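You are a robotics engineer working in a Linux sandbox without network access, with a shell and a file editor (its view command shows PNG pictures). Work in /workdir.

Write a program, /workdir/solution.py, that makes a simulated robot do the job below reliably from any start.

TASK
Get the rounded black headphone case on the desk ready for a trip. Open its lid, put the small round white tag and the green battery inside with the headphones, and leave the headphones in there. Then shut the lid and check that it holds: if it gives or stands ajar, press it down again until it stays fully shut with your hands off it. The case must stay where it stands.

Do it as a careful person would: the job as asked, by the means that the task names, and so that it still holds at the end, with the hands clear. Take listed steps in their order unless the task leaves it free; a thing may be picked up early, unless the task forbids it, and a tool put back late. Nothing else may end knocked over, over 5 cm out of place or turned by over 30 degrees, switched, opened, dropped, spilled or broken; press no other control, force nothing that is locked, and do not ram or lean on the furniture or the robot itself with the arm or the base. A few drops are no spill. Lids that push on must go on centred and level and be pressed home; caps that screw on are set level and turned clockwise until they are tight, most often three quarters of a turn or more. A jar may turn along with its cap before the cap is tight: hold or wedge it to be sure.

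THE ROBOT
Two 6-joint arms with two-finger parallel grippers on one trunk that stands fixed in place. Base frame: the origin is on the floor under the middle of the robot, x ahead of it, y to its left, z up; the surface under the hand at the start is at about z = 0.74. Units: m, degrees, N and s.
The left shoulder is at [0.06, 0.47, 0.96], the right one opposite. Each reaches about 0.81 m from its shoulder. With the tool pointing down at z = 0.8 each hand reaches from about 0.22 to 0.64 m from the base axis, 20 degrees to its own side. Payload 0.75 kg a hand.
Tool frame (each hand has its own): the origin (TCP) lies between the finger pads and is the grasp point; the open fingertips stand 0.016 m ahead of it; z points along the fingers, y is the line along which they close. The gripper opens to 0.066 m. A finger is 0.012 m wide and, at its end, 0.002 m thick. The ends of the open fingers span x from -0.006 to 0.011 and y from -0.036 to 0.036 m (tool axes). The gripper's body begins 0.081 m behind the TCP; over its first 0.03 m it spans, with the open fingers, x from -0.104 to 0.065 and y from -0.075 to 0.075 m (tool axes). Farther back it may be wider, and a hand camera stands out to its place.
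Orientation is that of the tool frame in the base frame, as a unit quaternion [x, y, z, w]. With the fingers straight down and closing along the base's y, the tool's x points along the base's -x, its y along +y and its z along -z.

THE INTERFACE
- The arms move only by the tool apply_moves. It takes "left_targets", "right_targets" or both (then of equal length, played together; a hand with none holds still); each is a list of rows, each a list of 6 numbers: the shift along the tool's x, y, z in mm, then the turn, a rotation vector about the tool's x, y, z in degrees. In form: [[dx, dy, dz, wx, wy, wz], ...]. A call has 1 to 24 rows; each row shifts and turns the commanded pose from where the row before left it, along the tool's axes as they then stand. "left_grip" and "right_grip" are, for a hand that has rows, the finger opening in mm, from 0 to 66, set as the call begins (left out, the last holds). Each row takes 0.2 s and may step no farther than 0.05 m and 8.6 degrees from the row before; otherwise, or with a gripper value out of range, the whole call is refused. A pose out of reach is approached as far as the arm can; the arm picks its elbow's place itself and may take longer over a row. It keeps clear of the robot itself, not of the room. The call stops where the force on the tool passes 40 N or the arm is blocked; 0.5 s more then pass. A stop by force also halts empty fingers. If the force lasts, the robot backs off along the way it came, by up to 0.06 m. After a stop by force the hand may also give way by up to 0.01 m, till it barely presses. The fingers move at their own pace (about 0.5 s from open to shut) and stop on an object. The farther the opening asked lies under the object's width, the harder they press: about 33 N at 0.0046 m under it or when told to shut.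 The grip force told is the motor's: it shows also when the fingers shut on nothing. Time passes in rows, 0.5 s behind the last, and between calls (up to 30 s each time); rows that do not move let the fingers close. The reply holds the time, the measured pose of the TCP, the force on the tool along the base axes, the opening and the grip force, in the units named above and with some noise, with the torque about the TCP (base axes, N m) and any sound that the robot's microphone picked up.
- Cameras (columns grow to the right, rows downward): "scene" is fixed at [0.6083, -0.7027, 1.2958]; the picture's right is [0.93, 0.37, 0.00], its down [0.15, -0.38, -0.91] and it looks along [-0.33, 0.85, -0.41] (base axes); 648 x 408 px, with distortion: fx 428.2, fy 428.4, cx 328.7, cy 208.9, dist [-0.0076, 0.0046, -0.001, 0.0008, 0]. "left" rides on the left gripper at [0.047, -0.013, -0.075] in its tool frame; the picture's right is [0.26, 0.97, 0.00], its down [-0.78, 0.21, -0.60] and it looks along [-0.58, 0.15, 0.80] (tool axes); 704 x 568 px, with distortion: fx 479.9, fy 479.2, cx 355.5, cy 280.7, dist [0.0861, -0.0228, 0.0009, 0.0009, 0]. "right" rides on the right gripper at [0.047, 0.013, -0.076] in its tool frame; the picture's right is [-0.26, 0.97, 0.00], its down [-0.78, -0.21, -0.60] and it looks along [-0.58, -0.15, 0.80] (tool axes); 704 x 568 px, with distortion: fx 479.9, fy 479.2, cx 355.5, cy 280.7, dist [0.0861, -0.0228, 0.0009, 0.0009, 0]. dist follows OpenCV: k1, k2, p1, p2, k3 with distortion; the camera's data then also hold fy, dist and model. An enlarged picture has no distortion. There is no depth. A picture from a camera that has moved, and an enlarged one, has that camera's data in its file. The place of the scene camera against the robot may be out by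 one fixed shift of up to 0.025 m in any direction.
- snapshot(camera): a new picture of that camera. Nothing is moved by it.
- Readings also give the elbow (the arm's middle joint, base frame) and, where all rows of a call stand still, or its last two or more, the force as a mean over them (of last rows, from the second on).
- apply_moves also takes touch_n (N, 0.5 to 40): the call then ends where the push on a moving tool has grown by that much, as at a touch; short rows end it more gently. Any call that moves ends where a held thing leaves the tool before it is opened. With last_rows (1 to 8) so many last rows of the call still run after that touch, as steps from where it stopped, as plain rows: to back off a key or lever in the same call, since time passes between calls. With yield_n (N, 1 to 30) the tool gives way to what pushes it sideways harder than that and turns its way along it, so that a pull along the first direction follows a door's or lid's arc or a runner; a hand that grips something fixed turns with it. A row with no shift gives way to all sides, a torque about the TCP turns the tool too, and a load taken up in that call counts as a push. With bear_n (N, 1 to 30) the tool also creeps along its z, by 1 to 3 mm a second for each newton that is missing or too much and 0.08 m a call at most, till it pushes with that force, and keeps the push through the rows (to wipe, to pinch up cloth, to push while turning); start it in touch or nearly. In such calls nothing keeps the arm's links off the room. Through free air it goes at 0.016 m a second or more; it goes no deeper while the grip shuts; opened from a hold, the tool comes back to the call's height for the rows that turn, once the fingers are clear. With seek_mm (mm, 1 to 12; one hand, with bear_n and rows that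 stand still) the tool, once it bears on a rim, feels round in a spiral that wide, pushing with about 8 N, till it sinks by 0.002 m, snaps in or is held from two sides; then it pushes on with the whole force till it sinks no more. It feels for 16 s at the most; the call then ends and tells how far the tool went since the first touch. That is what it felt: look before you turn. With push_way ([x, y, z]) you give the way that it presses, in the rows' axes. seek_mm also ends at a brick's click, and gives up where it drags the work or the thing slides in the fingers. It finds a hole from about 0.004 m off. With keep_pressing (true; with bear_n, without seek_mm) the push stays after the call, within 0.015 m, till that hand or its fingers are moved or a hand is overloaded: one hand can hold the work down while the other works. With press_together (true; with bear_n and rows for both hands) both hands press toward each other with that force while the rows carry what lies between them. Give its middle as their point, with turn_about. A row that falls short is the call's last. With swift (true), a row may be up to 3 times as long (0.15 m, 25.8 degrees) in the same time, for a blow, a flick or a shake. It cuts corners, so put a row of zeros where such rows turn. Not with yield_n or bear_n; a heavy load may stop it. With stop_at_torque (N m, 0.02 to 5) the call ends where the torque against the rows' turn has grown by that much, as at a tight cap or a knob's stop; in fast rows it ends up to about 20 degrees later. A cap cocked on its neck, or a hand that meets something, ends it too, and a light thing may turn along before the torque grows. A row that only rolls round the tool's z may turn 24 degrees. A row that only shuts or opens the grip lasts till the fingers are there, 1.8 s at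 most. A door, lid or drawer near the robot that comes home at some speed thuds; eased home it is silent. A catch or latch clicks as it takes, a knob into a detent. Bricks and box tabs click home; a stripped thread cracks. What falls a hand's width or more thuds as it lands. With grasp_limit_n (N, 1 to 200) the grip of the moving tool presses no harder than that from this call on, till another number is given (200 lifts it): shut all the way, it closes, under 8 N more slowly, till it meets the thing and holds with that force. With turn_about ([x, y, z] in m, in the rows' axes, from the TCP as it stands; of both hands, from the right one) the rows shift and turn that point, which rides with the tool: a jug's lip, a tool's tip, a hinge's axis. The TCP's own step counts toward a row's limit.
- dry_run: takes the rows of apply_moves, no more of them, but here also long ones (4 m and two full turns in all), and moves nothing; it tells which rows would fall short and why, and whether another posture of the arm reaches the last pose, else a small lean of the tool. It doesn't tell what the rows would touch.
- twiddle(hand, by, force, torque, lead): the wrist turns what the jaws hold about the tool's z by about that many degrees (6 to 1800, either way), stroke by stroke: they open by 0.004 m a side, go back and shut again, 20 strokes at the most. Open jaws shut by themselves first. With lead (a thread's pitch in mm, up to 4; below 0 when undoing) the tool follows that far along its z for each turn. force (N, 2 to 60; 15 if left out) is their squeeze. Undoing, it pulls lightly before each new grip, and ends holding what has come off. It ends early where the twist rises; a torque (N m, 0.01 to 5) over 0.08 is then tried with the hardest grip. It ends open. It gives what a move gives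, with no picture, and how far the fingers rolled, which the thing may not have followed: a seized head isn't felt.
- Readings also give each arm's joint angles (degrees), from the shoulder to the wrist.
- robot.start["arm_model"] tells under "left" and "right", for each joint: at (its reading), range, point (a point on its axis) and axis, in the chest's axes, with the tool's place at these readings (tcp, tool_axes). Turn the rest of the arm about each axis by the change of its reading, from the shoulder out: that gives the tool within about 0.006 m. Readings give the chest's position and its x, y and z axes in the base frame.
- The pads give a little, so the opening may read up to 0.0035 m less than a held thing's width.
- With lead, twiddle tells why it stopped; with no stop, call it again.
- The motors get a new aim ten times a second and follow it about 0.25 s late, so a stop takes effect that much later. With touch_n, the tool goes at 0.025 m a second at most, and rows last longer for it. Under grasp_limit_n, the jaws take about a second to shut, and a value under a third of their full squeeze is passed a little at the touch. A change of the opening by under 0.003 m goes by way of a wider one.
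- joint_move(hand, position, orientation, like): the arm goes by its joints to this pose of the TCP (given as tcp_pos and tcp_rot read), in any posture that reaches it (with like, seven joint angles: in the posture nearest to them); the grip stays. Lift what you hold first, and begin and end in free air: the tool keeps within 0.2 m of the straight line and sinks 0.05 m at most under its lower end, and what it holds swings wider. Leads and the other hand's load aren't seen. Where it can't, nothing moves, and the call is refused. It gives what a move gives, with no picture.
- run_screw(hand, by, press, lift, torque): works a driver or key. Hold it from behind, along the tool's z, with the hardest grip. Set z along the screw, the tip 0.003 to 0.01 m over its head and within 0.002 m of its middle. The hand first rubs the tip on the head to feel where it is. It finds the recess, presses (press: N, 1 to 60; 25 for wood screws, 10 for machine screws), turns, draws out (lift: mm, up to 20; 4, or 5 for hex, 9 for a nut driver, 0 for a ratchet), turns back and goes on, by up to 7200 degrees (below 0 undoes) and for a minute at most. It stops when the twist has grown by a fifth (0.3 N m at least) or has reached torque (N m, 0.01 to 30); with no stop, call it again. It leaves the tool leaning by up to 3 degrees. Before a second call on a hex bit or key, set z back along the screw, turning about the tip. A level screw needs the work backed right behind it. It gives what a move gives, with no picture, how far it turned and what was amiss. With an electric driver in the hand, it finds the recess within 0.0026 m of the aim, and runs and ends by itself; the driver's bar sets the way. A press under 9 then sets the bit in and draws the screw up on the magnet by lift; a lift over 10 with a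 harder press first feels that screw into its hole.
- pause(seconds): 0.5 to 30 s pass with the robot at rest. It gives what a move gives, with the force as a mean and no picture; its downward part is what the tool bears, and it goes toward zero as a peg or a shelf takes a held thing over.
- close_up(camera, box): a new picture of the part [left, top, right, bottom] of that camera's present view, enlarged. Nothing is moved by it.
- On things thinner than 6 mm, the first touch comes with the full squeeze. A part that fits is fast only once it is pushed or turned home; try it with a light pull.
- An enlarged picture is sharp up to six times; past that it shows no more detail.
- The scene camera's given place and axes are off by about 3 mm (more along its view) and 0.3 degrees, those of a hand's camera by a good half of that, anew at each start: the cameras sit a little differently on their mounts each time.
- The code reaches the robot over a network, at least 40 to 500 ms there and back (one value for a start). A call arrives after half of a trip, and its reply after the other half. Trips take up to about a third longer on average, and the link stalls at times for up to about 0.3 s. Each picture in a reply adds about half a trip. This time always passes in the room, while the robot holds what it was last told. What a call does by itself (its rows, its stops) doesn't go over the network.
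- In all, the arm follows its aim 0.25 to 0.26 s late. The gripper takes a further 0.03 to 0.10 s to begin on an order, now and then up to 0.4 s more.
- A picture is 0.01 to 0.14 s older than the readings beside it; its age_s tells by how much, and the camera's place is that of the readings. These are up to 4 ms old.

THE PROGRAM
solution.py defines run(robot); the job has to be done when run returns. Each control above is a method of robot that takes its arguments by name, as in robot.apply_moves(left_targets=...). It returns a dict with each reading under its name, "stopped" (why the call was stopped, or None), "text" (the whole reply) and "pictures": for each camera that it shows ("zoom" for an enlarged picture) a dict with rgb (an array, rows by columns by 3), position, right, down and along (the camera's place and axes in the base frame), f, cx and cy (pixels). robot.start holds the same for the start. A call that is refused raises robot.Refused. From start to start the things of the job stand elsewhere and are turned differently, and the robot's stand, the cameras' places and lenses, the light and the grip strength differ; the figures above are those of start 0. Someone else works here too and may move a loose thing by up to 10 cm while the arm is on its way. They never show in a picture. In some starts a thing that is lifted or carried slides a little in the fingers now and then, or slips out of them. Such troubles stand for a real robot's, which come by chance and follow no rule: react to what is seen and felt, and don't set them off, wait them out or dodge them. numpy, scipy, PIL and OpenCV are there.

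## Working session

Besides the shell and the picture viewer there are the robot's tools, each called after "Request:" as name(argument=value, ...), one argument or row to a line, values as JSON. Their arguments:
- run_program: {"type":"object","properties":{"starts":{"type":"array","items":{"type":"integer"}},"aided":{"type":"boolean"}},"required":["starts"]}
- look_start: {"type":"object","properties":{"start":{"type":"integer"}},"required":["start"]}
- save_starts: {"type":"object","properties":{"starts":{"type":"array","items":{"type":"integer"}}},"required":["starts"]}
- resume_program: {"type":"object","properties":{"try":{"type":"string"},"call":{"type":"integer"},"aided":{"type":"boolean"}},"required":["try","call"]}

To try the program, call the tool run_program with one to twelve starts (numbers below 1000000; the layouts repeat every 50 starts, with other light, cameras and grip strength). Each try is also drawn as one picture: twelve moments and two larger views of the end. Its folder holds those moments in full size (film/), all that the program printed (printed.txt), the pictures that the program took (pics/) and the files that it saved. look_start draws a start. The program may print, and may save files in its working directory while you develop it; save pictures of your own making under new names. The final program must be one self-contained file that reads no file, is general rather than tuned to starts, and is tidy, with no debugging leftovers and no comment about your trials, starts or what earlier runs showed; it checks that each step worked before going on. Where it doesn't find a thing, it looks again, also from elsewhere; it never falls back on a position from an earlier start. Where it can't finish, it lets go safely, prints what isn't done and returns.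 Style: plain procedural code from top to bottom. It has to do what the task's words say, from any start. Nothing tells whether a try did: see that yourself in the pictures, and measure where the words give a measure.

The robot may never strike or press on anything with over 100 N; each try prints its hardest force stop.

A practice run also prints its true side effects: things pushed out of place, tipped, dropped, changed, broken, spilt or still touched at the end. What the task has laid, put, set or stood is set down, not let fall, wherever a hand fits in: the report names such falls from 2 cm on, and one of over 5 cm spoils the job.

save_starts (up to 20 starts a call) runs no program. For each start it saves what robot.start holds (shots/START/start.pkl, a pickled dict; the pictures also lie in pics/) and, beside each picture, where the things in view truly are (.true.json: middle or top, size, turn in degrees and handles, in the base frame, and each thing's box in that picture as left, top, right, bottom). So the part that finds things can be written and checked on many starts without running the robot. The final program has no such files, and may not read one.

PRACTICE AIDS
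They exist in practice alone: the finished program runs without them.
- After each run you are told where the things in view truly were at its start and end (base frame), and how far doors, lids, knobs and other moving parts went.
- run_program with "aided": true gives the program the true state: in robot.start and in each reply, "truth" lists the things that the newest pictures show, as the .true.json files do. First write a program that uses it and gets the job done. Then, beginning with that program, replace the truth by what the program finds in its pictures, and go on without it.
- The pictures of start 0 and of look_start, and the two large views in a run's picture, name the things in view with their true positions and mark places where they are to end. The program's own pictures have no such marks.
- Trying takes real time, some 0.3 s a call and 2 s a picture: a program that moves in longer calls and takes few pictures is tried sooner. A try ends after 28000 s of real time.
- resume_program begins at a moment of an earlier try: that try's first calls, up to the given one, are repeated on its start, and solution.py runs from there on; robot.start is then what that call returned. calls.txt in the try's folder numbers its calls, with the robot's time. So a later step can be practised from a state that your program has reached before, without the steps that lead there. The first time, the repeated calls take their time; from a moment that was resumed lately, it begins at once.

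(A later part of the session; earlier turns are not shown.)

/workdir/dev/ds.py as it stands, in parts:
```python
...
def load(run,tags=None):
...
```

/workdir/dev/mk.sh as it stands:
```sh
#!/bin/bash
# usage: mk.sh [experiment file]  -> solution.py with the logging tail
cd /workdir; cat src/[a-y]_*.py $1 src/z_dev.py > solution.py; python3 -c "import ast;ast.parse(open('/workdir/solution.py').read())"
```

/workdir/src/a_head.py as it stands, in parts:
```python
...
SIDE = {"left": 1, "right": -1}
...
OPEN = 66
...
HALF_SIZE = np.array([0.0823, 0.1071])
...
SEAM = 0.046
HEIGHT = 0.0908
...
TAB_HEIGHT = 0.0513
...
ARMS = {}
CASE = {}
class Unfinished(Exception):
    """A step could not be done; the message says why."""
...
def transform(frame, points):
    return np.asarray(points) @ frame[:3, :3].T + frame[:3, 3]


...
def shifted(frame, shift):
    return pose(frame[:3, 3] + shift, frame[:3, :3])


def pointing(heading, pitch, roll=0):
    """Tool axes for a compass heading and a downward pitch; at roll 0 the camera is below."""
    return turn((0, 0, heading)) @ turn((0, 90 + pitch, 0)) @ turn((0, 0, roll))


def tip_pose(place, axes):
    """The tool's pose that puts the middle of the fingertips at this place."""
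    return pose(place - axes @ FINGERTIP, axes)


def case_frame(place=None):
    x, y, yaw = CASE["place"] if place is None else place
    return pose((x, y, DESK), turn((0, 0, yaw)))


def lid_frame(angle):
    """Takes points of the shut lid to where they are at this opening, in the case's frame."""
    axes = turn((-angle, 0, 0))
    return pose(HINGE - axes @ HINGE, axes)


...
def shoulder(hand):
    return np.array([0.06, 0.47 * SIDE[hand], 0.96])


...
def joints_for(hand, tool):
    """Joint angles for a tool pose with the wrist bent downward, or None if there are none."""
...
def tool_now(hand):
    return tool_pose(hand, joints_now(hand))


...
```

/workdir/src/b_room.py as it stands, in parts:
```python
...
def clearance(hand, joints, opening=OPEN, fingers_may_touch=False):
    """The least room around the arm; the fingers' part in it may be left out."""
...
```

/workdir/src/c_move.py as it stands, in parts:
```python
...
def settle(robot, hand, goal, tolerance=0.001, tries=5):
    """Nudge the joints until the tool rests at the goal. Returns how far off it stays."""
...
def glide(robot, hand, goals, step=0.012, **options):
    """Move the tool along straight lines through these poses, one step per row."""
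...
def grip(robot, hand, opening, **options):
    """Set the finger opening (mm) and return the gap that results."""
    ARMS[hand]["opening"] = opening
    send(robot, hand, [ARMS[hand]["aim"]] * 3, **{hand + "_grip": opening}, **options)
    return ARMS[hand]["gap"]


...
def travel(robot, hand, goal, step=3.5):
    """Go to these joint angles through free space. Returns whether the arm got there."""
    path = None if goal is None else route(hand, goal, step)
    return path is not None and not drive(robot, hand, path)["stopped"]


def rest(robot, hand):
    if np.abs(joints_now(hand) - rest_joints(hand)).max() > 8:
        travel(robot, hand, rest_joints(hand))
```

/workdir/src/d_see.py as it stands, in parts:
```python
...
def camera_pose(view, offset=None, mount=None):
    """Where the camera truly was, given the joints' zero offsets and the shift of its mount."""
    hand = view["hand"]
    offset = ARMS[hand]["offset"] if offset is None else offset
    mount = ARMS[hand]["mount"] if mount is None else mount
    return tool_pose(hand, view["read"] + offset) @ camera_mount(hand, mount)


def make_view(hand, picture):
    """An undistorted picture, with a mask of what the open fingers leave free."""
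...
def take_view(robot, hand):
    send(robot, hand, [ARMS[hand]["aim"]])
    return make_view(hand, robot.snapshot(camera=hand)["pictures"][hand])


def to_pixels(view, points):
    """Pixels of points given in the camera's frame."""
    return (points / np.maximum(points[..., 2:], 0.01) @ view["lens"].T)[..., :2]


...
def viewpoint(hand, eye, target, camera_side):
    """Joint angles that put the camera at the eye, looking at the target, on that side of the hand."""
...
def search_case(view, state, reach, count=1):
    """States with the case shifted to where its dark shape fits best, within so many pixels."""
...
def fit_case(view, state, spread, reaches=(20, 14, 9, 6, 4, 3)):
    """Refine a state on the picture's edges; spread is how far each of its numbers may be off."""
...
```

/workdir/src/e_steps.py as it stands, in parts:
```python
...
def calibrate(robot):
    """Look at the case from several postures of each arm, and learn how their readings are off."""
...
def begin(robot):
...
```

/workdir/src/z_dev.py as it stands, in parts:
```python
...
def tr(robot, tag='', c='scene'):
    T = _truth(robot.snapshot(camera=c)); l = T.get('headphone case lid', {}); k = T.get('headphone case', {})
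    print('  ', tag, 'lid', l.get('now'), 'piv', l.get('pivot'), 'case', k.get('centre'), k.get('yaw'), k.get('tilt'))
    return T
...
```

Request:
run_program(
  starts=[4,7,8],
  aided=true,
)

```text
start 4: the program ran to its end; ended at 78 s after 55 calls; force stops 0; side effects: none; picture: runs/013_start4/film.png
truly, at the start (base frame, m): headphone case lid middle [0.561, 0.019, 0.816], turned to -0.0 degrees (shut 0.0, open 115.0); plastic token middle [0.413, 0.111, 0.742], turned -132.0 degrees; rechargeable battery middle [0.475, -0.175, 0.747], turned 39.0 degrees
truly, at the end (base frame, m): headphone case lid middle [0.562, 0.124, 0.898], turned to 67.0 degrees (shut 0.0, open 115.0); plastic token middle [0.413, 0.111, 0.742], turned -132.0 degrees; rechargeable battery middle [0.475, -0.175, 0.747], turned 39.0 degrees; curved monitor middle [0.765, 0.079, 1.043], turned to 0.0 degrees (shut -3.0, open 14.0); travel headphones middle [0.562, 0.038, 0.758], turned 0.0 degrees; headphone case middle [0.561, 0.031, 0.763], turned 0.0 degrees; monitor stand middle [0.783, 0.082, 0.925], turned -89.0 degrees; laptop trackpad middle [0.412, 0.45, 0.751], slid to -0.0 (shut 0.0, open 0.001); laptop lid middle [0.49, 0.455, 0.805], turned to 24.4 degrees (shut 0.0, open 130.0); laptop middle [0.478, 0.454, 0.746], turned 8.0 degrees; interface line knob middle [0.733, 0.366, 0.76], turned to 100.0 degrees (shut 0.0, open 270.0)
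truly, parts that move: headphone case lid turns from 0 (shut) to 115 (open) degrees: -0 at the start, -0 to 67 on the way, 67 at the end; drum volume knob turns from 0 (shut) to 270 (open) degrees: 180 at the start, 180 to 180 on the way, 180 at the end; drum swing knob turns from 0 (shut) to 270 (open) degrees: 90 at the start, 90 to 90 on the way, 90 at the end; kick tune knob turns from 0 (shut) to 270 (open) degrees: 135 at the start, 135 to 135 on the way, 135 at the end; snare tune knob turns from 0 (shut) to 270 (open) degrees: 135 at the start, 135 to 135 on the way, 135 at the end; kick decay knob turns from 0 (shut) to 270 (open) degrees: 150 at the start, 150 to 150 on the way, 150 at the end; snare decay knob turns from 0 (shut) to 270 (open) degrees: 150 at the start, 150 to 150 on the way, 150 at the end; snare pan knob turns from 0 (shut) to 270 (open) degrees: 135 at the start, 135 to 135 on the way, 135 at the end
share [0.99 1.   0.78 0.97 1.   0.97 1.   0.99 0.95] miss [0.7  0.34 0.4  0.29 0.27 0.3  0.38 0.37 0.29] place [564.3  12.9  -0.3]
   start lid -0.0 piv [0.56, 0.128, 0.786] case [0.56, 0.02, 0.763] 0.0 0
travel True
settle 0.0037260314700151695
settle 0.0009285554734609127
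gap 0.0277
   pinched lid -0.0 piv [0.56, 0.128, 0.786] case [0.56, 0.02, 0.763] 0.0 0
   7 lid 1.2 piv [0.554, 0.122, 0.787] case [0.554, 0.014, 0.765] 0.0 2
   20 gap 0.0278 lid 15.4 piv [0.556, 0.131, 0.786] case [0.558, 0.022, 0.763] 1.0 0
   40 gap 0.0278 lid 33.7 piv [0.558, 0.138, 0.786] case [0.56, 0.03, 0.763] 1.0 0
   60 gap 0.0279 lid 55.5 piv [0.56, 0.138, 0.786] case [0.561, 0.03, 0.763] 0.0 0
   72 gap 0.0279 lid 66.9 piv [0.561, 0.14, 0.786] case [0.561, 0.031, 0.763] 0.0 0
   released lid 67.0 piv [0.561, 0.14, 0.786] case [0.561, 0.031, 0.763] 0.0 0

start 7: the program ran to its end; ended at 79 s after 55 calls; force stops 0; side effects: none; picture: runs/013_start7/film.png
truly, at the start (base frame, m): headphone case lid middle [0.511, -0.081, 0.816], turned to -0.0 degrees (shut 0.0, open 115.0); plastic token middle [0.345, -0.038, 0.742], turned 116.0 degrees; rechargeable battery middle [0.349, -0.1, 0.747], turned -89.0 degrees; laptop enter key middle [0.475, 0.237, 0.751], slid to -0.0 (shut 0.0, open 0.001); headphone case middle [0.51, -0.08, 0.763], turned 0.0 degrees; laptop lid middle [0.44, 0.355, 0.805], turned to 24.4 degrees (shut 0.0, open 130.0); curved monitor middle [0.715, -0.021, 1.043], turned to 0.0 degrees (shut -3.0, open 14.0)
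truly, at the end (base frame, m): headphone case lid middle [0.514, 0.027, 0.898], turned to 67.3 degrees (shut 0.0, open 115.0); plastic token middle [0.345, -0.038, 0.742], turned 116.0 degrees; headphone case top [0.513, -0.066, 0.744], turned 0.0 degrees; rechargeable battery middle [0.349, -0.1, 0.747], turned -89.0 degrees; curved monitor middle [0.715, -0.021, 1.043], turned to 0.0 degrees (shut -3.0, open 14.0); travel headphones middle [0.514, -0.06, 0.758], turned 0.0 degrees; headphone case middle [0.513, -0.066, 0.763], turned 0.0 degrees; monitor stand middle [0.733, -0.018, 0.925], turned -89.0 degrees; laptop lid middle [0.44, 0.355, 0.805], turned to 24.4 degrees (shut 0.0, open 130.0); laptop trackpad middle [0.362, 0.35, 0.751], slid to -0.0 (shut 0.0, open 0.001); laptop space bar middle [0.43, 0.354, 0.751], slid to -0.0 (shut 0.0, open 0.001); laptop middle [0.428, 0.354, 0.746], turned 8.0 degrees; laptop enter key middle [0.475, 0.237, 0.751], slid to -0.0 (shut 0.0, open 0.001); monitor input button middle [0.674, -0.426, 0.845], slid to -0.0 (shut 0.0, open 0.002)
truly, parts that move: headphone case lid turns from 0 (shut) to 115 (open) degrees: -0 at the start, -0 to 67.3 on the way, 67.3 at the end; laptop enter key slides from 0 (shut) to 1 (open) mm: -0 at the start, -0 to -0 on the way, -0 at the end; laptop lid turns from 0 (shut) to 130 (open) degrees: 24.4 at the start, 24.4 to 24.4 on the way, 24.4 at the end; curved monitor turns from -3 (shut) to 14 (open) degrees: 0 at the start, 0 to 0 on the way, 0 at the end; left mouse button slides from 0 (shut) to 1 (open) mm: -0 at the start, -0 to -0 on the way, -0 at the end; drum swing knob turns from 0 (shut) to 270 (open) degrees: 90 at the start, 90 to 90 on the way, 90 at the end; mouse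 wheel turns from 0 (shut) to 360 (open) degrees: -0 at the start, -0 to -0 on the way, -0 at the end; right mouse button slides from 0 (shut) to 1 (open) mm: -0 at the start, -0 to -0 on the way, -0 at the end
share [1.   0.99 0.81 0.98 0.99 0.97 0.99 0.99 0.95] miss [0.23 0.4  0.31 0.21 0.41 0.16 0.29 0.33 0.24] place [506.  -84.7  -0.5]
   start lid -0.0 piv [0.51, 0.028, 0.786] case [0.51, -0.08, 0.763] 0.0 0
travel True
settle 0.0008369575675581715
settle 0.0006773820698804267
gap 0.0277
   pinched lid -0.0 piv [0.51, 0.028, 0.786] case [0.51, -0.08, 0.763] 0.0 0
   7 lid 4.5 piv [0.505, 0.025, 0.787] case [0.505, -0.084, 0.763] 0.0 0
   20 gap 0.0275 lid 17.0 piv [0.508, 0.03, 0.786] case [0.508, -0.079, 0.763] 0.0 0
   40 gap 0.0276 lid 35.9 piv [0.51, 0.036, 0.786] case [0.51, -0.072, 0.763] 0.0 0
   60 gap 0.0276 lid 54.7 piv [0.513, 0.042, 0.786] case [0.513, -0.066, 0.763] 0.0 0
   72 gap 0.0278 lid 67.2 piv [0.513, 0.042, 0.786] case [0.513, -0.066, 0.763] 0.0 0
   released lid 67.3 piv [0.513, 0.042, 0.786] case [0.513, -0.066, 0.763] 0.0 0

start 8: the program ran to its end; ended at 72 s after 52 calls; force stops 0; side effects: none; picture: runs/013_start8/film.png
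truly, at the start (base frame, m): headphone case lid middle [0.561, -0.08, 0.816], turned to -0.0 degrees (shut 0.0, open 115.0); plastic token middle [0.331, 0.053, 0.742], turned 22.0 degrees; rechargeable battery middle [0.343, -0.148, 0.747], turned 89.0 degrees
truly, at the end (base frame, m): headphone case lid middle [0.561, 0.032, 0.897], turned to 62.8 degrees (shut 0.0, open 115.0); plastic token middle [0.331, 0.053, 0.742], turned 22.0 degrees; rechargeable battery middle [0.343, -0.148, 0.747], turned 89.0 degrees; curved monitor middle [0.765, -0.02, 1.043], turned to 0.0 degrees (shut -3.0, open 14.0); travel headphones middle [0.562, -0.047, 0.758], turned 1.0 degrees; headphone case middle [0.561, -0.052, 0.763], turned 1.0 degrees; monitor stand middle [0.783, -0.018, 0.925], turned -89.0 degrees; laptop middle [0.478, 0.354, 0.746], turned 8.0 degrees
truly, parts that move: headphone case lid turns from 0 (shut) to 115 (open) degrees: -0 at the start, -0 to 62.8 on the way, 62.8 at the end; laptop enter key slides from 0 (shut) to 1 (open) mm: -0 at the start, -0 to -0 on the way, -0 at the end; curved monitor turns from -3 (shut) to 14 (open) degrees: 0 at the start, 0 to 0 on the way, 0 at the end; laptop lid turns from 0 (shut) to 130 (open) degrees: 24.4 at the start, 24.4 to 24.4 on the way, 24.4 at the end; laptop trackpad slides from 0 (shut) to 1 (open) mm: -0 at the start, -0 to -0 on the way, -0 at the end; monitor input button slides from 0 (shut) to 2 (open) mm: -0 at the start, -0 to -0 on the way, -0 at the end; monitor power button slides from 0 (shut) to 2 (open) mm: -0 at the start, -0 to -0 on the way, -0 at the end; amplifier power switch slides from 0 (shut) to 12 (open) mm: -0 at the start, -0 to -0 on the way, -0 at the end
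share [0.94 0.81 0.98 0.96 0.98 0.95 0.9 ] miss [0.31 0.3  0.21 0.27 0.2  0.41 0.31] place [564.8 -77.8   0. ]
   start lid -0.0 piv [0.56, 0.028, 0.786] case [0.56, -0.08, 0.763] 0.0 0
travel True
settle 0.0010756127812963374
settle 0.0017766439221418666
gap 0.0273
   pinched lid 0.0 piv [0.56, 0.029, 0.786] case [0.56, -0.08, 0.763] 0.0 0
   7 lid 3.7 piv [0.554, 0.024, 0.787] case [0.555, -0.085, 0.764] 1.0 1
   20 gap 0.0276 lid 16.1 piv [0.556, 0.031, 0.786] case [0.557, -0.077, 0.763] 1.0 0
   40 gap 0.0277 lid 35.0 piv [0.557, 0.037, 0.786] case [0.559, -0.072, 0.763] 1.0 0
   60 gap 0.0275 lid 50.7 piv [0.559, 0.052, 0.786] case [0.56, -0.057, 0.763] 1.0 0
   72 gap 0.0275 lid 62.8 piv [0.56, 0.056, 0.786] case [0.561, -0.052, 0.763] 1.0 0
   released lid 62.8 piv [0.56, 0.056, 0.786] case [0.561, -0.052, 0.763] 1.0 0
```

```bash
cd /workdir/dev; cat > t3.py <<'E'
import pickle,json,glob,time
exec(''.join(open(f).read() for f in sorted(glob.glob('/workdir/src/[a-e]_*.py'))))
np.set_printoptions(precision=0,suppress=True,linewidth=200)
def astride(angle,back=0,s=0.135):
    axes=pointing(-(28-45*angle/115),0,90)
    axes=axes if axes[2,1]>0 else pointing(-(28-45*angle/115),0,-90)
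    return case_frame()@lid_frame(angle)@tip_pose(np.array([-0.052,0.108-s,SEAM+0.022])-back*axes[:,2],axes)
print(pointing(0,0,90))
for cx in(.51,.56):
  for cy in(-.08,.02):
    CASE.update(place=np.array([cx,cy,0]),lid=0);o=[]
    for a,b in((8,.06),(8,0),(22,.06),(22,0),(60,0),(90,0),(115,0),(115,.06)):
        CASE['lid']=a;T=astride(a,b);q=joints_for('left',T);w=T[:3,3]-0.1997*T[:3,2]-shoulder('left')
        o.append(f'{q}{np.linalg.norm(w):.2f}/{None if q is None else round(1e3*clearance("left",q))}')
    print(cx,cy,*o)
E
python3 t3.py | tr -s ' '
```

```text
[[ 0. -0. 1.]
 [ 1. 0. 0.]
 [-0. 1. 0.]]
0.51 -0.08 [ 72. 63. 78. -127. 68. 67.]0.51/-25 None0.55/None [ 74. 62. 75. -121. 74. 75.]0.51/-33 None0.55/None [ 69. 55. 73. -108. 75. 101.]0.52/9 [ 66. 39. 93. -101. 68. 133.]0.46/9 None0.39/None None0.36/None
0.51 0.02 [ 68. 54. 104. -136. 77. 82.]0.42/-23 [ 62. 57. 93. -139. 70. 78.]0.46/-8 [ 70. 52. 103. -128. 82. 91.]0.42/-33 [ 64. 55. 93. -132. 75. 87.]0.46/9 [ 65. 42. 101. -115. 77. 117.]0.43/9 [ 60. 28. 116. -111. 67. 147.]0.37/9 None0.31/None None0.27/None
0.56 -0.08 [ 67. 65. 72. -131. 63. 66.]0.52/-3 None0.57/None [ 69. 65. 69. -125. 69. 74.]0.53/8 None0.57/None [ 64. 58. 65. -110. 69. 98.]0.54/9 [ 61. 43. 86. -103. 63. 130.]0.48/9 [ 54. 33. 105. -114. 50. 166.]0.42/9 [ 61. 26. 114. -109. 55. 167.]0.38/19
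0.56 0.02 [ 61. 55. 99. -141. 73. 82.]0.44/-3 [ 57. 59. 86. -144. 64. 78.]0.48/-8 [ 64. 54. 98. -133. 77. 91.]0.44/13 [ 58. 57. 86. -137. 69. 86.]0.48/9 [ 59. 45. 95. -119. 72. 115.]0.45/9 [ 54. 32. 110. -115. 62. 145.]0.40/9 None0.34/None None0.30/None
```

```bash
cd /workdir/dev; cat > t3.py <<'E'
import pickle,json,glob,time
exec(''.join(open(f).read() for f in sorted(glob.glob('/workdir/src/[a-e]_*.py'))))
np.set_printoptions(precision=0,suppress=True,linewidth=200)
def under(angle,back=0,drop=0.019):
    axes=pointing(-25+15*angle/100,22)
    return case_frame()@tip_pose(transform(lid_frame(angle),(-0.083,0.108-0.15,SEAM-drop))+(0.03-back)*axes[:,2],axes)
def behind(angle,back=0):
    axes=pointing(-55,25)
    return case_frame()@tip_pose(transform(lid_frame(angle),(-0.01,0.108-0.16,HEIGHT+0.002+back)),axes)
def front(angle,back=0):
    axes=pointing(65,12)
    return case_frame()@tip_pose(transform(lid_frame(angle),(-0.015,-0.107,SEAM-0.016))+(0.03-back)*axes[:,2],axes)
def top(back=0):
    axes=pointing(50,55)
    return case_frame()@tip_pose(np.array((0,-0.07,HEIGHT+back)),axes)
for name,h,f,args in(('under','left',under,((22,.06),(22,0),(60,0),(100,0),(100,.06))),('behind','left',behind,((115,.03),(115,0),(80,0),(52,0))),('front','right',front,((48,0),(25,0),(8,0),(6,.05))),('top','right',lambda a,b:top(b),((0,0.03),(0,0)))):
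 print(name)
 for cx in(.51,.56):
  for cy in(-.08,.02):
    CASE.update(place=np.array([cx,cy,0]),lid=0);o=[]
    for a,b in args:
        CASE['lid']=a;T=f(a,b);q=joints_for(h,T);w=T[:3,3]-0.1997*T[:3,2]-shoulder(h)
        o.append(f'{q}{np.linalg.norm(w):.2f}/{None if q is None else (round(1e3*clearance(h,q,0)),round(1e3*clearance(h,q,0,True)))}')
    print(cx,cy,*o)
E
python3 t3.py | tr -s ' '
```

```text
under
0.51 -0.08 [ 73. 54. 69. -91. 46. 116.]0.53/(24, 40) [ 68. 65. 52. -86. 43. 106.]0.57/(-3, 36) [ 67. 47. 70. -85. 47. 108.]0.53/(-1, 44) [ 64. 31. 94. -91. 49. 119.]0.45/(2, 52) [ 70. 24. 102. -88. 53. 119.]0.43/(26, 107)
0.51 0.02 [ 69. 41. 99. -110. 46. 139.]0.44/(24, 40) [ 64. 49. 87. -111. 42. 136.]0.48/(-3, 36) [ 62. 33. 99. -103. 43. 129.]0.44/(-1, 44) [ 57. 19. 117. -106. 45. 134.]0.37/(2, 52) [ 64. 11. 124. -99. 49. 131.]0.34/(26, 107)
0.56 -0.08 [ 68. 58. 63. -90. 42. 111.]0.55/(24, 65) None0.59/None [ 63. 52. 62. -82. 43. 101.]0.55/(-1, 44) [ 58. 35. 87. -91. 44. 115.]0.48/(2, 52) [ 64. 27. 97. -89. 49. 116.]0.45/(26, 107)
0.56 0.02 [ 63. 43. 94. -112. 41. 137.]0.46/(24, 65) [ 59. 52. 80. -111. 37. 131.]0.50/(-3, 36) [ 57. 37. 92. -103. 39. 125.]0.46/(-1, 44) [ 51. 23. 110. -108. 40. 131.]0.40/(2, 52) [ 57. 14. 118. -103. 44. 130.]0.36/(26, 107)
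behind
0.51 -0.08 [ 24. 21. 118. 123. 34. -143.]0.36/(17, 17) [ 28. 21. 115. 124. 30. -140.]0.37/(-4, 30) [ 39. 23. 101. 118. 17. -126.]0.43/(-1, 64) None0.48/None
0.51 0.02 [ 8. 17. 125. 109. 44. -140.]0.33/(17, 17) [ 13. 16. 123. 110. 41. -137.]0.34/(-4, 30) [ 27. 15. 114. 112. 28. -127.]0.38/(-1, 64) [ 37. 22. 105. 122. 20. -131.]0.42/(-2, 58)
0.56 -0.08 [ 21. 27. 107. 113. 33. -133.]0.41/(17, 17) [ 25. 27. 104. 112. 30. -129.]0.42/(-4, 30) [ 35. 29. 90. 98. 18. -108.]0.47/(-1, 64) [ 42. 39. 74. 80. 12. -85.]0.52/(-2, 58)
0.56 0.02 [ 7. 24. 113. 103. 44. -132.]0.38/(17, 17) [ 11. 23. 112. 103. 40. -130.]0.39/(-4, 30) [ 23. 22. 103. 101. 29. -117.]0.42/(-1, 64) [ 33. 29. 93. 105. 21. -115.]0.46/(-2, 58)
front
0.51 -0.08 [ 26. 28. 109. 124. 48. -145.]0.40/(-4, 53) [ 20. 37. 112. 126. 58. -155.]0.39/(2, 50) [ 18. 48. 110. 127. 63. -162.]0.40/(1, 13) [ 12. 45. 117. 123. 68. -165.]0.36/(16, 16)
0.51 0.02 [ 38. 36. 94. 132. 37. -144.]0.45/(-4, 53) [ 33. 42. 101. 136. 48. -154.]0.43/(2, 50) [ 31. 51. 99. 138. 54. -160.]0.44/(1, 13) [ 27. 47. 109. 136. 60. -164.]0.40/(16, 16)
0.56 -0.08 [ 24. 34. 97. 117. 46. -136.]0.45/(-4, 53) [ 18. 42. 100. 119. 55. -147.]0.43/(2, 50) [ 16. 52. 98. 121. 59. -154.]0.44/(1, 13) [ 11. 48. 106. 118. 64. -157.]0.41/(16, 16)
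0.56 0.02 [ 34. 42. 82. 121. 35. -133.]0.49/(-4, 53) [ 30. 47. 89. 127. 45. -145.]0.47/(2, 50) [ 28. 56. 87. 130. 50. -152.]0.48/(1, 13) [ 24. 51. 98. 130. 56. -156.]0.44/(16, 16)
top
0.51 -0.08 [ 31. 26. 97. 25. 25. -39.]0.44/(26, 90) [ 31. 29. 99. 30. 21. -44.]0.44/(-4, 66)
0.51 0.02 [ 41. 36. 80. 10. 30. -16.]0.50/(26, 90) [ 41. 39. 81. 11. 26. -17.]0.50/(-4, 66)
0.56 -0.08 [ 28. 33. 85. 24. 31. -39.]0.49/(26, 90) [ 28. 36. 86. 27. 28. -42.]0.48/(-4, 66)
0.56 0.02 [ 38. 44. 65. 12. 37. -19.]0.54/(26, 90) [ 38. 46. 67. 13. 33. -21.]0.54/(-4, 66)
```

```bash
cd /workdir/src; cat > f_lid.py <<'E'

# ---------------------------------------------------------------- the lid

def look_at_case(robot, hand, angles):
    """Measure the case's place and its lid's angle, starting from each of these angles. Returns the sighting."""
    side = SIDE[hand]
    spread = np.array([0.015, 0.015, 4, 8, 0.0012, 0.0012, 0.0012, 0.25, 0.25, 0.25])
    for eye in ((-0.24, 0.04, 0.33), (-0.16, 0.10, 0.38), (-0.26, 0.10, 0.26)):
        eye, target = transform(case_frame(), [np.multiply(eye, (1, side, 1)), (0, 0, 0.05)])
        if not travel(robot, hand, viewpoint(hand, eye, target, (-1, 0, 0))):
            continue
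        view = take_view(robot, hand)
        states = [np.r_[CASE["place"], angle, np.zeros(6)] for angle in angles]
        states += [search_case(view, state, 160)[0] for state in states]
        best = max((fit_case(view, state, spread) for state in states), key=lambda sighting: sighting["count"])
        print('   look', hand, (best['state'][:4] * (1e3, 1e3, 1, 1)).round(1), best['count'], best['share'].round(2))
        if best["share"] > 0.45:
            return best
    return None


def pinch_pose(angle, shift=(0, 0, 0)):
    """The tool's pose with a fingertip on each side of the tab."""
    on_tab = tip_pose(np.array([0, -0.1135, TAB_HEIGHT - 0.001]), pointing(90, 20))
    return case_frame() @ shifted(lid_frame(angle) @ on_tab, shift)


def rod_pose(angle, spot, axes, beyond):
    """The pose of shut fingers that reach so far beyond a spot that turns with the lid."""
    return case_frame() @ tip_pose(transform(lid_frame(angle), spot) + beyond * axes[:, 2], axes)


def rod_axes(hand, spot, angles, headings, pitches):
    """The first direction in which the fingers can follow a spot of the lid through these angles."""
    for heading in headings:
        for pitch in pitches:
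            axes = pointing(heading, pitch)
            if all(joints_for(hand, rod_pose(angle, spot, axes, beyond)) is not None
                   for angle in angles for beyond in (-0.035, 0.035)):
                return axes
    raise Unfinished(f"the {hand} hand cannot reach the lid")


def arc(first, last):
    return np.linspace(first, last, int(abs(last - first) / 6) + 2)[1:]


def open_lid(robot):
    under_side = (-HALF_SIZE[0], -0.04, SEAM - 0.021)
    axes = rod_axes("left", under_side, (22, 60, 102), (-22, -28, -34, -40), (24, 30))
    travel(robot, "right", joints_for("right", pinch_pose(0, (0, -0.04, 0.03))))
    grip(robot, "right", 44)
    glide(robot, "right", [pinch_pose(0, (0, -0.02, 0))])
    settle(robot, "right", pinch_pose(0, (0, -0.02, 0)), 0.002)
    glide(robot, "right", [pinch_pose(0)], step=0.004)
    print('settle', settle(robot, "right", pinch_pose(0)), 'gap', grip(robot, "right", 0))
    glide(robot, "right", [pinch_pose(8, (0, -0.005, 0))], step=0.014)
    tr(robot, 'pop')
    look_at_case(robot, "left", (8, 0))
    glide(robot, "right", [pinch_pose(angle) for angle in arc(8, 24)])
    settle(robot, "right", pinch_pose(24), 0.0015)
    tr(robot, '24')
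    seen = look_at_case(robot, "left", (22,))
    CASE["lid"] = 22
    grip(robot, "left", 0)
    print(travel(robot, "left", joints_for("left", rod_pose(22, under_side, axes, -0.035))))
    settle(robot, "left", rod_pose(22, under_side, axes, -0.035), 0.003)
    glide(robot, "left", [rod_pose(22, under_side, axes, 0.032)])
    tr(robot, 'rod')
    grip(robot, "right", OPEN)
    glide(robot, "right", [pinch_pose(24, (0, -0.05, 0.01))])
    tr(robot, 'released')
    rest(robot, "right")
    glide(robot, "left", [rod_pose(angle, under_side, axes, 0.032) for angle in arc(22, 104)])
    glide(robot, "left", [rod_pose(104, under_side, axes, -0.035)])
    CASE["lid"] = 115
    grip(robot, "left", OPEN)
    tr(robot, 'open')
    look_at_case(robot, "left", (115,))
    rest(robot, "left")
    look_at_case(robot, "right", (115,))


def lower_lid(robot):
    behind, under_front = (-0.05, -0.045, HEIGHT + 0.006), (-0.01, -HALF_SIZE[1], SEAM - 0.014)
    pushing = rod_axes("left", behind, (115, 85, 52), (-28, -34, -40), (22, 30))
    bearing = rod_axes("right", under_front, (47, 25, 7), (65, 55), (18, 24))
    grip(robot, "right", 0)
    print(travel(robot, "right", joints_for("right", rod_pose(47, under_front, bearing, 0.028))))
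    grip(robot, "left", 0)
    print(travel(robot, "left", joints_for("left", rod_pose(123, behind, pushing, -0.06))))
    glide(robot, "left", [rod_pose(123, behind, pushing, 0.005)])
    tr(robot, 'behind')
    glide(robot, "left", [rod_pose(angle, behind, pushing, 0.005) for angle in arc(123, 52)], step=0.009)
    tr(robot, 'pushed')
    glide(robot, "left", [rod_pose(58, behind, pushing, -0.06)])
    CASE["lid"] = 47
    grip(robot, "left", OPEN)
    rest(robot, "left")
    glide(robot, "right", [rod_pose(angle, under_front, bearing, 0.01 + 0.018 * angle / 47) for angle in arc(47, 6)])
    tr(robot, 'low')
    glide(robot, "right", [rod_pose(5, under_front, bearing, -0.04)], step=0.005)
    CASE["lid"] = 0
    tr(robot, 'off')
    look_at_case(robot, "left", (0,))


def press_lid(robot):
    def over_lid(height):
        return case_frame() @ tip_pose(np.array([0, -0.065, HEIGHT + height]), pointing(50, 60))
    print(travel(robot, "right", joints_for("right", over_lid(0.035))))
    for h in (0.012, 0.006, 0, -0.006, -0.012):
        glide(robot, "right", [over_lid(h)], step=0.004)
        tr(robot, f'press {h} {(tool_now("right")[:3, 3] - over_lid(0)[:3, 3]) * 1000}')
    glide(robot, "right", [over_lid(0.04)])
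    tr(robot, 'off')
    look_at_case(robot, "left", (0,))

E
cat > ../dev/x2.py <<'E'

def run(robot):
    begin(robot)
    S, m = calibrate(robot)
    print('share', np.array([s['share'] for s in S]).round(2), 'miss', np.round(m, 2), 'place', (CASE['place'] * [1e3, 1e3, 1]).round(1))
    open_lid(robot); lower_lid(robot); press_lid(robot)
E
../dev/mk.sh dev/x2.py
```

```text
(no output)
```

Request:
run_program(
  starts=[8],
  aided=true,
)

```text
start 8: the program crashed; ended at 123 s after 71 calls; force stops 0; side effects: none; picture: runs/014_start8/film.png
truly, at the start (base frame, m): headphone case lid middle [0.561, -0.08, 0.816], turned to -0.0 degrees (shut 0.0, open 115.0); plastic token middle [0.331, 0.053, 0.742], turned 22.0 degrees; rechargeable battery middle [0.343, -0.148, 0.747], turned 89.0 degrees
truly, at the end (base frame, m): headphone case lid middle [0.581, 0.096, 0.873], turned to 115.0 degrees (shut 0.0, open 115.0); plastic token middle [0.331, 0.053, 0.742], turned 22.0 degrees; headphone case top [0.57, -0.085, 0.744], turned -3.0 degrees; rechargeable battery middle [0.343, -0.148, 0.747], turned 89.0 degrees; travel headphones middle [0.571, -0.078, 0.758], turned -3.0 degrees; headphone case middle [0.57, -0.085, 0.763], turned -3.0 degrees; laptop lid middle [0.49, 0.355, 0.805], turned to 24.4 degrees (shut 0.0, open 130.0); laptop middle [0.478, 0.354, 0.746], turned 8.0 degrees; curved monitor middle [0.765, -0.02, 1.043], turned to 0.0 degrees (shut -3.0, open 14.0); monitor stand middle [0.783, -0.018, 0.925], turned -89.0 degrees; audio interface middle [0.782, 0.3, 0.762], turned -76.0 degrees; amplifier signal lead middle [0.932, -0.156, 0.744]; interface lead middle [0.862, 0.169, 0.751]
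truly, parts that move: headphone case lid turns from 0 (shut) to 115 (open) degrees: -0 at the start, -0 to 115 on the way, 115 at the end; laptop enter key slides from 0 (shut) to 1 (open) mm: -0 at the start, -0 to -0 on the way, -0 at the end; curved monitor turns from -3 (shut) to 14 (open) degrees: 0 at the start, 0 to 0 on the way, 0 at the end; laptop lid turns from 0 (shut) to 130 (open) degrees: 24.4 at the start, 24.4 to 24.4 on the way, 24.4 at the end; laptop trackpad slides from 0 (shut) to 1 (open) mm: -0 at the start, -0 to -0 on the way, -0 at the end; monitor input button slides from 0 (shut) to 2 (open) mm: -0 at the start, -0 to -0 on the way, -0 at the end; monitor power button slides from 0 (shut) to 2 (open) mm: -0 at the start, -0 to -0 on the way, -0 at the end; amplifier power switch slides from 0 (shut) to 12 (open) mm: -0 at the start, -0 to -0 on the way, -0 at the end
share [0.94 0.72 0.98 0.95 0.99 0.94 0.9 ] miss [0.37 0.31 0.19 0.26 0.2  0.4  0.25] place [565.  -77.7  -0. ]
settle 0.0011868764970575792 gap 0.0274
   pop lid 6.1 piv [0.558, 0.026, 0.786] case [0.558, -0.082, 0.763] 0.0 0
   look left [563.5 -81.    0.5   6.3] 147 0.94
   24 lid 24.2 piv [0.56, 0.029, 0.787] case [0.56, -0.08, 0.763] 0.0 0
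   look left [565.2 -77.7   0.   24.2] 159 0.89
True
   rod lid 24.7 piv [0.568, 0.021, 0.786] case [0.566, -0.087, 0.763] -1.0 0
   released lid 23.7 piv [0.572, 0.023, 0.787] case [0.568, -0.086, 0.763] -2.0 0
   open lid 115.0 piv [0.575, 0.024, 0.786] case [0.57, -0.085, 0.763] -3.0 0
   look left [574.9 -81.7  -2.6 115.1] 153 0.92
   look right [574.7 -81.5  -2.8 115.5] 131 0.82
True
True
Traceback (most recent call last):
  File "solution.py", line 761, in run
    try: _run(_Spy(robot))
         ~~~~^^^^^^^^^^^^^
  File "solution.py", line 737, in run
    open_lid(robot); lower_lid(robot); press_lid(robot)
                     ~~~~~~~~~^^^^^^^
  File "solution.py", line 705, in lower_lid
    glide(robot, "left", [rod_pose(123, behind, pushing, 0.005)])
    ~~~~~^^^^^^^^^^^^^^^^^^^^^^^^^^^^^^^^^^^^^^^^^^^^^^^^^^^^^^^^
  File "solution.py", line 272, in glide
    raise Unfinished(f"the {hand} arm cannot reach where it has to go")
<run_path>.Unfinished: the left arm cannot reach where it has to go
```

View /workdir/runs/014_start8/film.png

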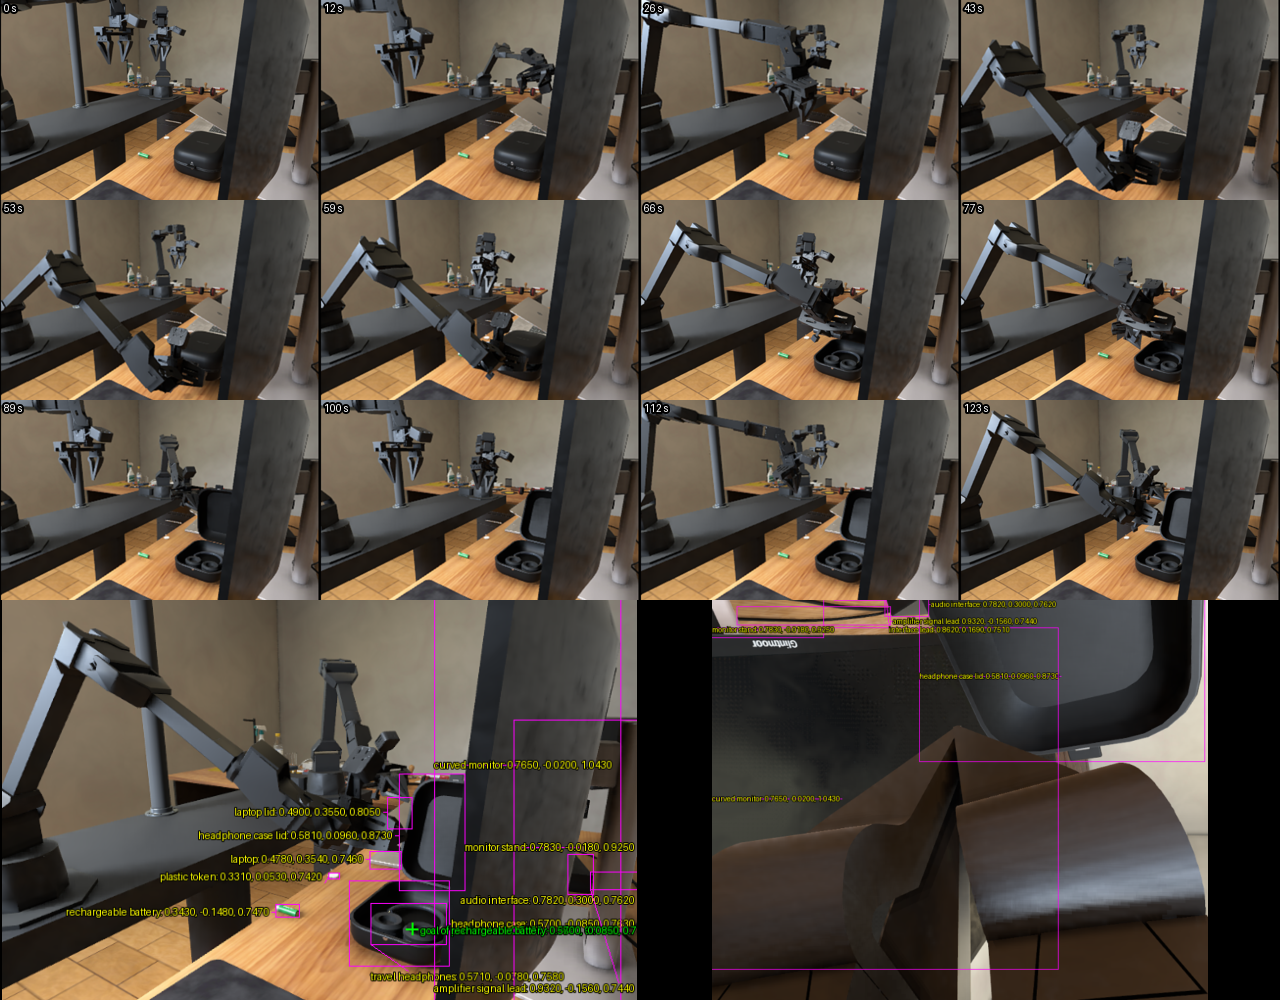

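```bash
cd /workdir; python3 - <<'E'
import glob,cv2,numpy as np
fs=sorted(f for f in glob.glob('runs/014_start8/pics/*.png') if 'scene' not in f)[-4:]
ims=[(255*(cv2.imread(f)/255.)**0.6).astype('uint8') for f in fs]
cv2.imwrite('pics/m.png',np.vstack([np.hstack(ims[:2]),np.hstack(ims[2:])]))
E
```

```text
(no output)
```

View /workdir/pics/m.png

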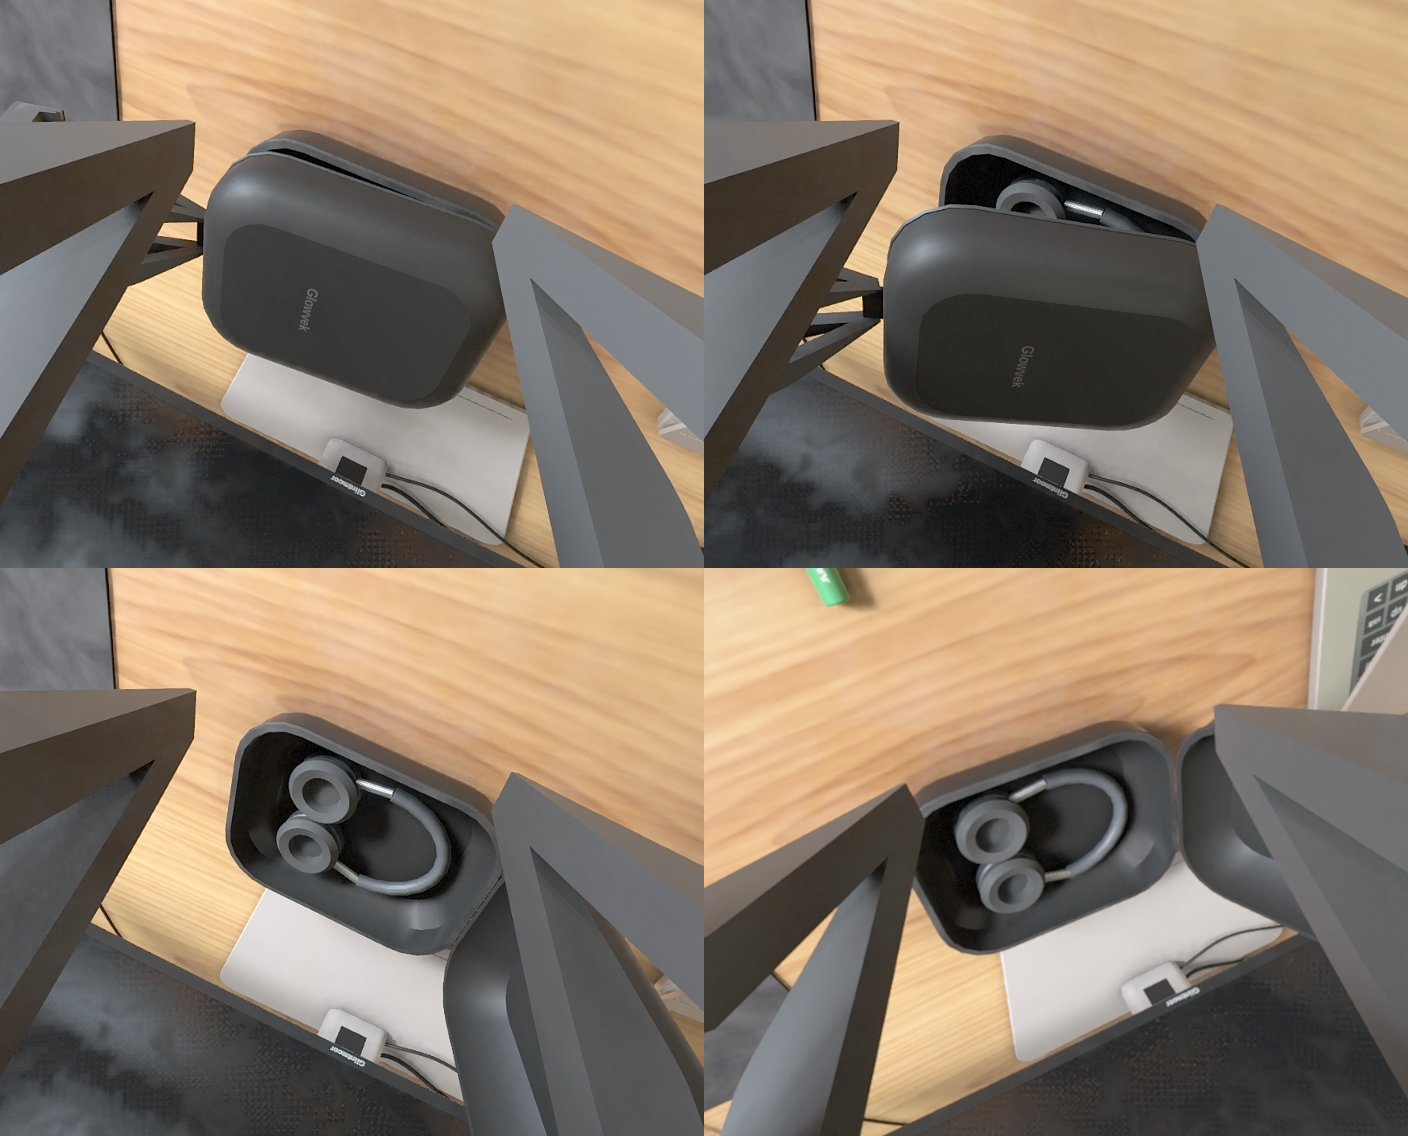

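```bash
cd /workdir/dev; cat > lib.py <<'E'
import pickle,json,glob,time,copy
exec(''.join(open(f).read() for f in sorted(glob.glob('/workdir/src/[a-y]_*.py'))))
np.set_printoptions(precision=3,suppress=True,linewidth=200)
def views_of(run):
    L=pickle.load(open(f'/workdir/runs/{run}/log.pkl','rb'));out=[]
    for i,(n,k,r,st) in enumerate(L):
        if n=='snapshot' and k['camera']!='scene':
            ARMS.update(copy.deepcopy(st['ARMS']));v=make_view(k['camera'],r['pictures'][k['camera']]);v['i']=i;v['st']=st;v['truth']={t['name']:t for t in r.get('truth',[]) if 'centre' in t};out.append(v)
    ARMS.update(copy.deepcopy(L[-1][3]['ARMS']));CASE.update(L[-1][3]['CASE'])
    return out,L
def top(v,frame,z,box,res=0.0005):
    xs,ys=np.meshgrid(np.arange(box[0],box[2],res),np.arange(box[3],box[1],-res))
    P=transform(np.linalg.inv(camera_pose(v))@frame,np.dstack([xs,ys,np.full_like(xs,z)]));u=to_pixels(v,P).astype('float32')
    return cv2.remap(v['rgb'],u[...,0],u[...,1],cv2.INTER_LINEAR)
E
cat > t4.py <<'E'
from lib import *
V,L=views_of('014_start8');ims=[]
for v in V[-2:]:
  for z in(0.012,0.034):
    im=(255*(top(v,case_frame([.5748,-.0816,-2.7]),z,(-.1,-.12,.1,.12))/255.)**0.6).astype('uint8')
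    for k in range(0,480,40):cv2.line(im,(k,0),(k,480),(255,255,0) if k==200 else (0,120,255),1);cv2.line(im,(0,k),(400,k),(255,255,0) if k==240 else (0,120,255),1)
    ims.append(im)
cv2.imwrite('../pics/m.png',np.hstack(ims)[...,::-1])
rows=[];crops=[]
for s in range(30):
    d=pickle.load(open(f'../shots/{s}/start.pkl','rb'));T={}
    for c in('left','right','scene'):
        for t in json.load(open(f'../shots/{s}/pics/000_{c}.true.json'))['things']:
            if 'centre' in t:T[t['name']]=t
            if c!='scene' and t['name'] in('plastic token','rechargeable battery') and 'box' in t:
                b=t['box'];x,y=int(b[0]+b[2])//2,int(b[1]+b[3])//2;im=np.pad(d['pictures'][c]['rgb'],((40,40),(40,40),(0,0)));crops.append(im[y:y+80,x:x+80])
    p=np.array(T['headphone case lid']['pivot'])[:2]-[0,.108]
    rows.append((s,p,*[np.array(T[n]['centre'][:2]) if n in T else None for n in('plastic token','rechargeable battery')],T.get('rechargeable battery',{}).get('yaw')))
pickle.dump(rows,open('layouts.pkl','wb'))
for r in rows:print(r[0],r[1],*[None if x is None else x-r[1] for x in r[2:4]],r[4],end=' | ' if r[0]%2==0 else '\n')
crops+=[crops[0]*0]*(-len(crops)%20)
cv2.imwrite('../pics/m2.png',np.vstack([np.hstack(crops[i:i+20]) for i in range(0,len(crops),20)])[...,::-1])
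E
python3 t4.py | tr -s ' '; cd ..; python3 -c "
import cv2,numpy as np
cv2.imwrite('pics/m.png',np.vstack([cv2.imread('pics/m.png'),cv2.imread('pics/m2.png')]))"
```

```text
0 [ 0.51 -0.03] [-0.238 0.087] [-0.187 0.007] -52.0 | 1 [ 0.51 -0.03] [-0.114 0.191] [-0.202 -0.115] 26.0
2 [ 0.56 -0.03] [-0.132 -0.007] [-0.198 -0.006] 135.0 | 3 [0.51 0.02] [-0.063 0.208] [-0.221 -0.102] -47.0
4 [0.56 0.02] [-0.147 0.091] [-0.085 -0.195] 39.0 | 5 [ 0.51 -0.03] [-0.16 0.205] [-0.2 0.054] 86.0
6 [ 0.56 -0.03] [-0.226 0.112] [-0.163 0.037] -55.0 | 7 [ 0.51 -0.08] [-0.165 0.042] [-0.161 -0.02 ] -89.0
8 [ 0.56 -0.08] [-0.229 0.133] [-0.217 -0.068] 89.0 | 9 [ 0.51 -0.08] [-0.173 0.04 ] [-0.209 -0.056] 175.0
10 [ 0.51 -0.03] [-0.193 0.103] [-0.233 -0.025] 49.0 | 11 [0.51 0.02] [-0.132 -0.001] [-0.201 -0.178] -150.0
12 [ 0.56 -0.03] [-0.239 0.063] [-0.158 -0.085] -120.0 | 13 [ 0.51 -0.08] [-0.196 -0.012] [-0.123 -0.031] -46.0
14 [0.51 0.02] [-0.063 0.153] [-0.2 0.051] -93.0 | 15 [0.51 0.02] [-0.092 0.145] [-0.207 0.017] -30.0
16 [ 0.51 -0.03] [-0.13 0.022] [-0.199 -0.095] -11.0 | 17 [ 0.56 -0.08] [-0.12 0.204] [-0.202 -0.017] 172.0
18 [0.51 0.02] [-0.069 0.205] [-0.121 -0.147] -89.0 | 19 [ 0.56 -0.03] [-0.097 0.189] [-0.229 0.06 ] -126.0
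20 [ 0.51 -0.08] [-0.155 0.007] [-0.199 -0.045] 179.0 | 21 [ 0.51 -0.03] [-0.13 0.189] [-0.232 -0.013] -142.0
22 [ 0.51 -0.03] [-0.181 -0.017] [-0.164 -0.171] 41.0 | 23 [ 0.51 -0.03] [-0.168 0.017] [-0.145 -0.085] 86.0
24 [ 0.51 -0.03] [-0.143 0.095] [-0.194 0.01 ] 122.0 | 25 [ 0.56 -0.08] [-0.227 0.161] [-0.1 -0.198] 164.0
26 [ 0.51 -0.03] [-0.182 0.213] [-0.142 -0.191] 105.0 | 27 [ 0.51 -0.08] [-0.161 0.21 ] [-0.229 -0.009] -99.0
28 [ 0.51 -0.03] [-0.121 0.125] [-0.192 -0.122] -152.0 | 29 [0.56 0.02] [-0.124 0.055] [-0.192 0.054] -89.0Traceback (most recent call last):
  File "/workdir/dev/t4.py", line 22, in <module>
    cv2.imwrite('../pics/m2.png',np.vstack([np.hstack(crops[i:i+20]) for i in range(0,len(crops),20)])[...,::-1])
                                            ~~~~~~~~~^^^^^^^^^^^^^^^
    return _nx.concatenate(arrs, 1, dtype=dtype, casting=casting)
           ~~~~~~~~~~~~~~~^^^^^^^^^^^^^^^^^^^^^^^^^^^^^^^^^^^^^^^
ValueError: all the input array dimensions except for the concatenation axis must match exactly, but along dimension 0, the array at index 0 has size 80 and the array at index 8 has size 0
Traceback (most recent call last):
  File "<string>", line 3, in <module>
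    cv2.imwrite('pics/m.png',np.vstack([cv2.imread('pics/m.png'),cv2.imread('pics/m2.png')]))
                             ~~~~~~~~~^^^^^^^^^^^^^^^^^^^^^^^^^^^^^^^^^^^^^^^^^^^^^^^^^^^^^^
ValueError: all the input array dimensions except for the concatenation axis must match exactly, but along dimension 1, the array at index 0 has size 1600 and the array at index 1 has size 1296
```

```bash
cd /workdir/dev; sed -i 's/crops.append(im\[y:y+80,x:x+80\])/crops+=[im[y:y+80,x:x+80]] if 0<=y<568 and 0<=x<704 else []/' t4.py; python3 t4.py >/dev/null; cd ..; python3 -c "
import cv2,numpy as np
cv2.imwrite('pics/m.png',np.vstack([cv2.imread('pics/m.png'),cv2.imread('pics/m2.png')]))" && echo ok
```

```text
ok
```

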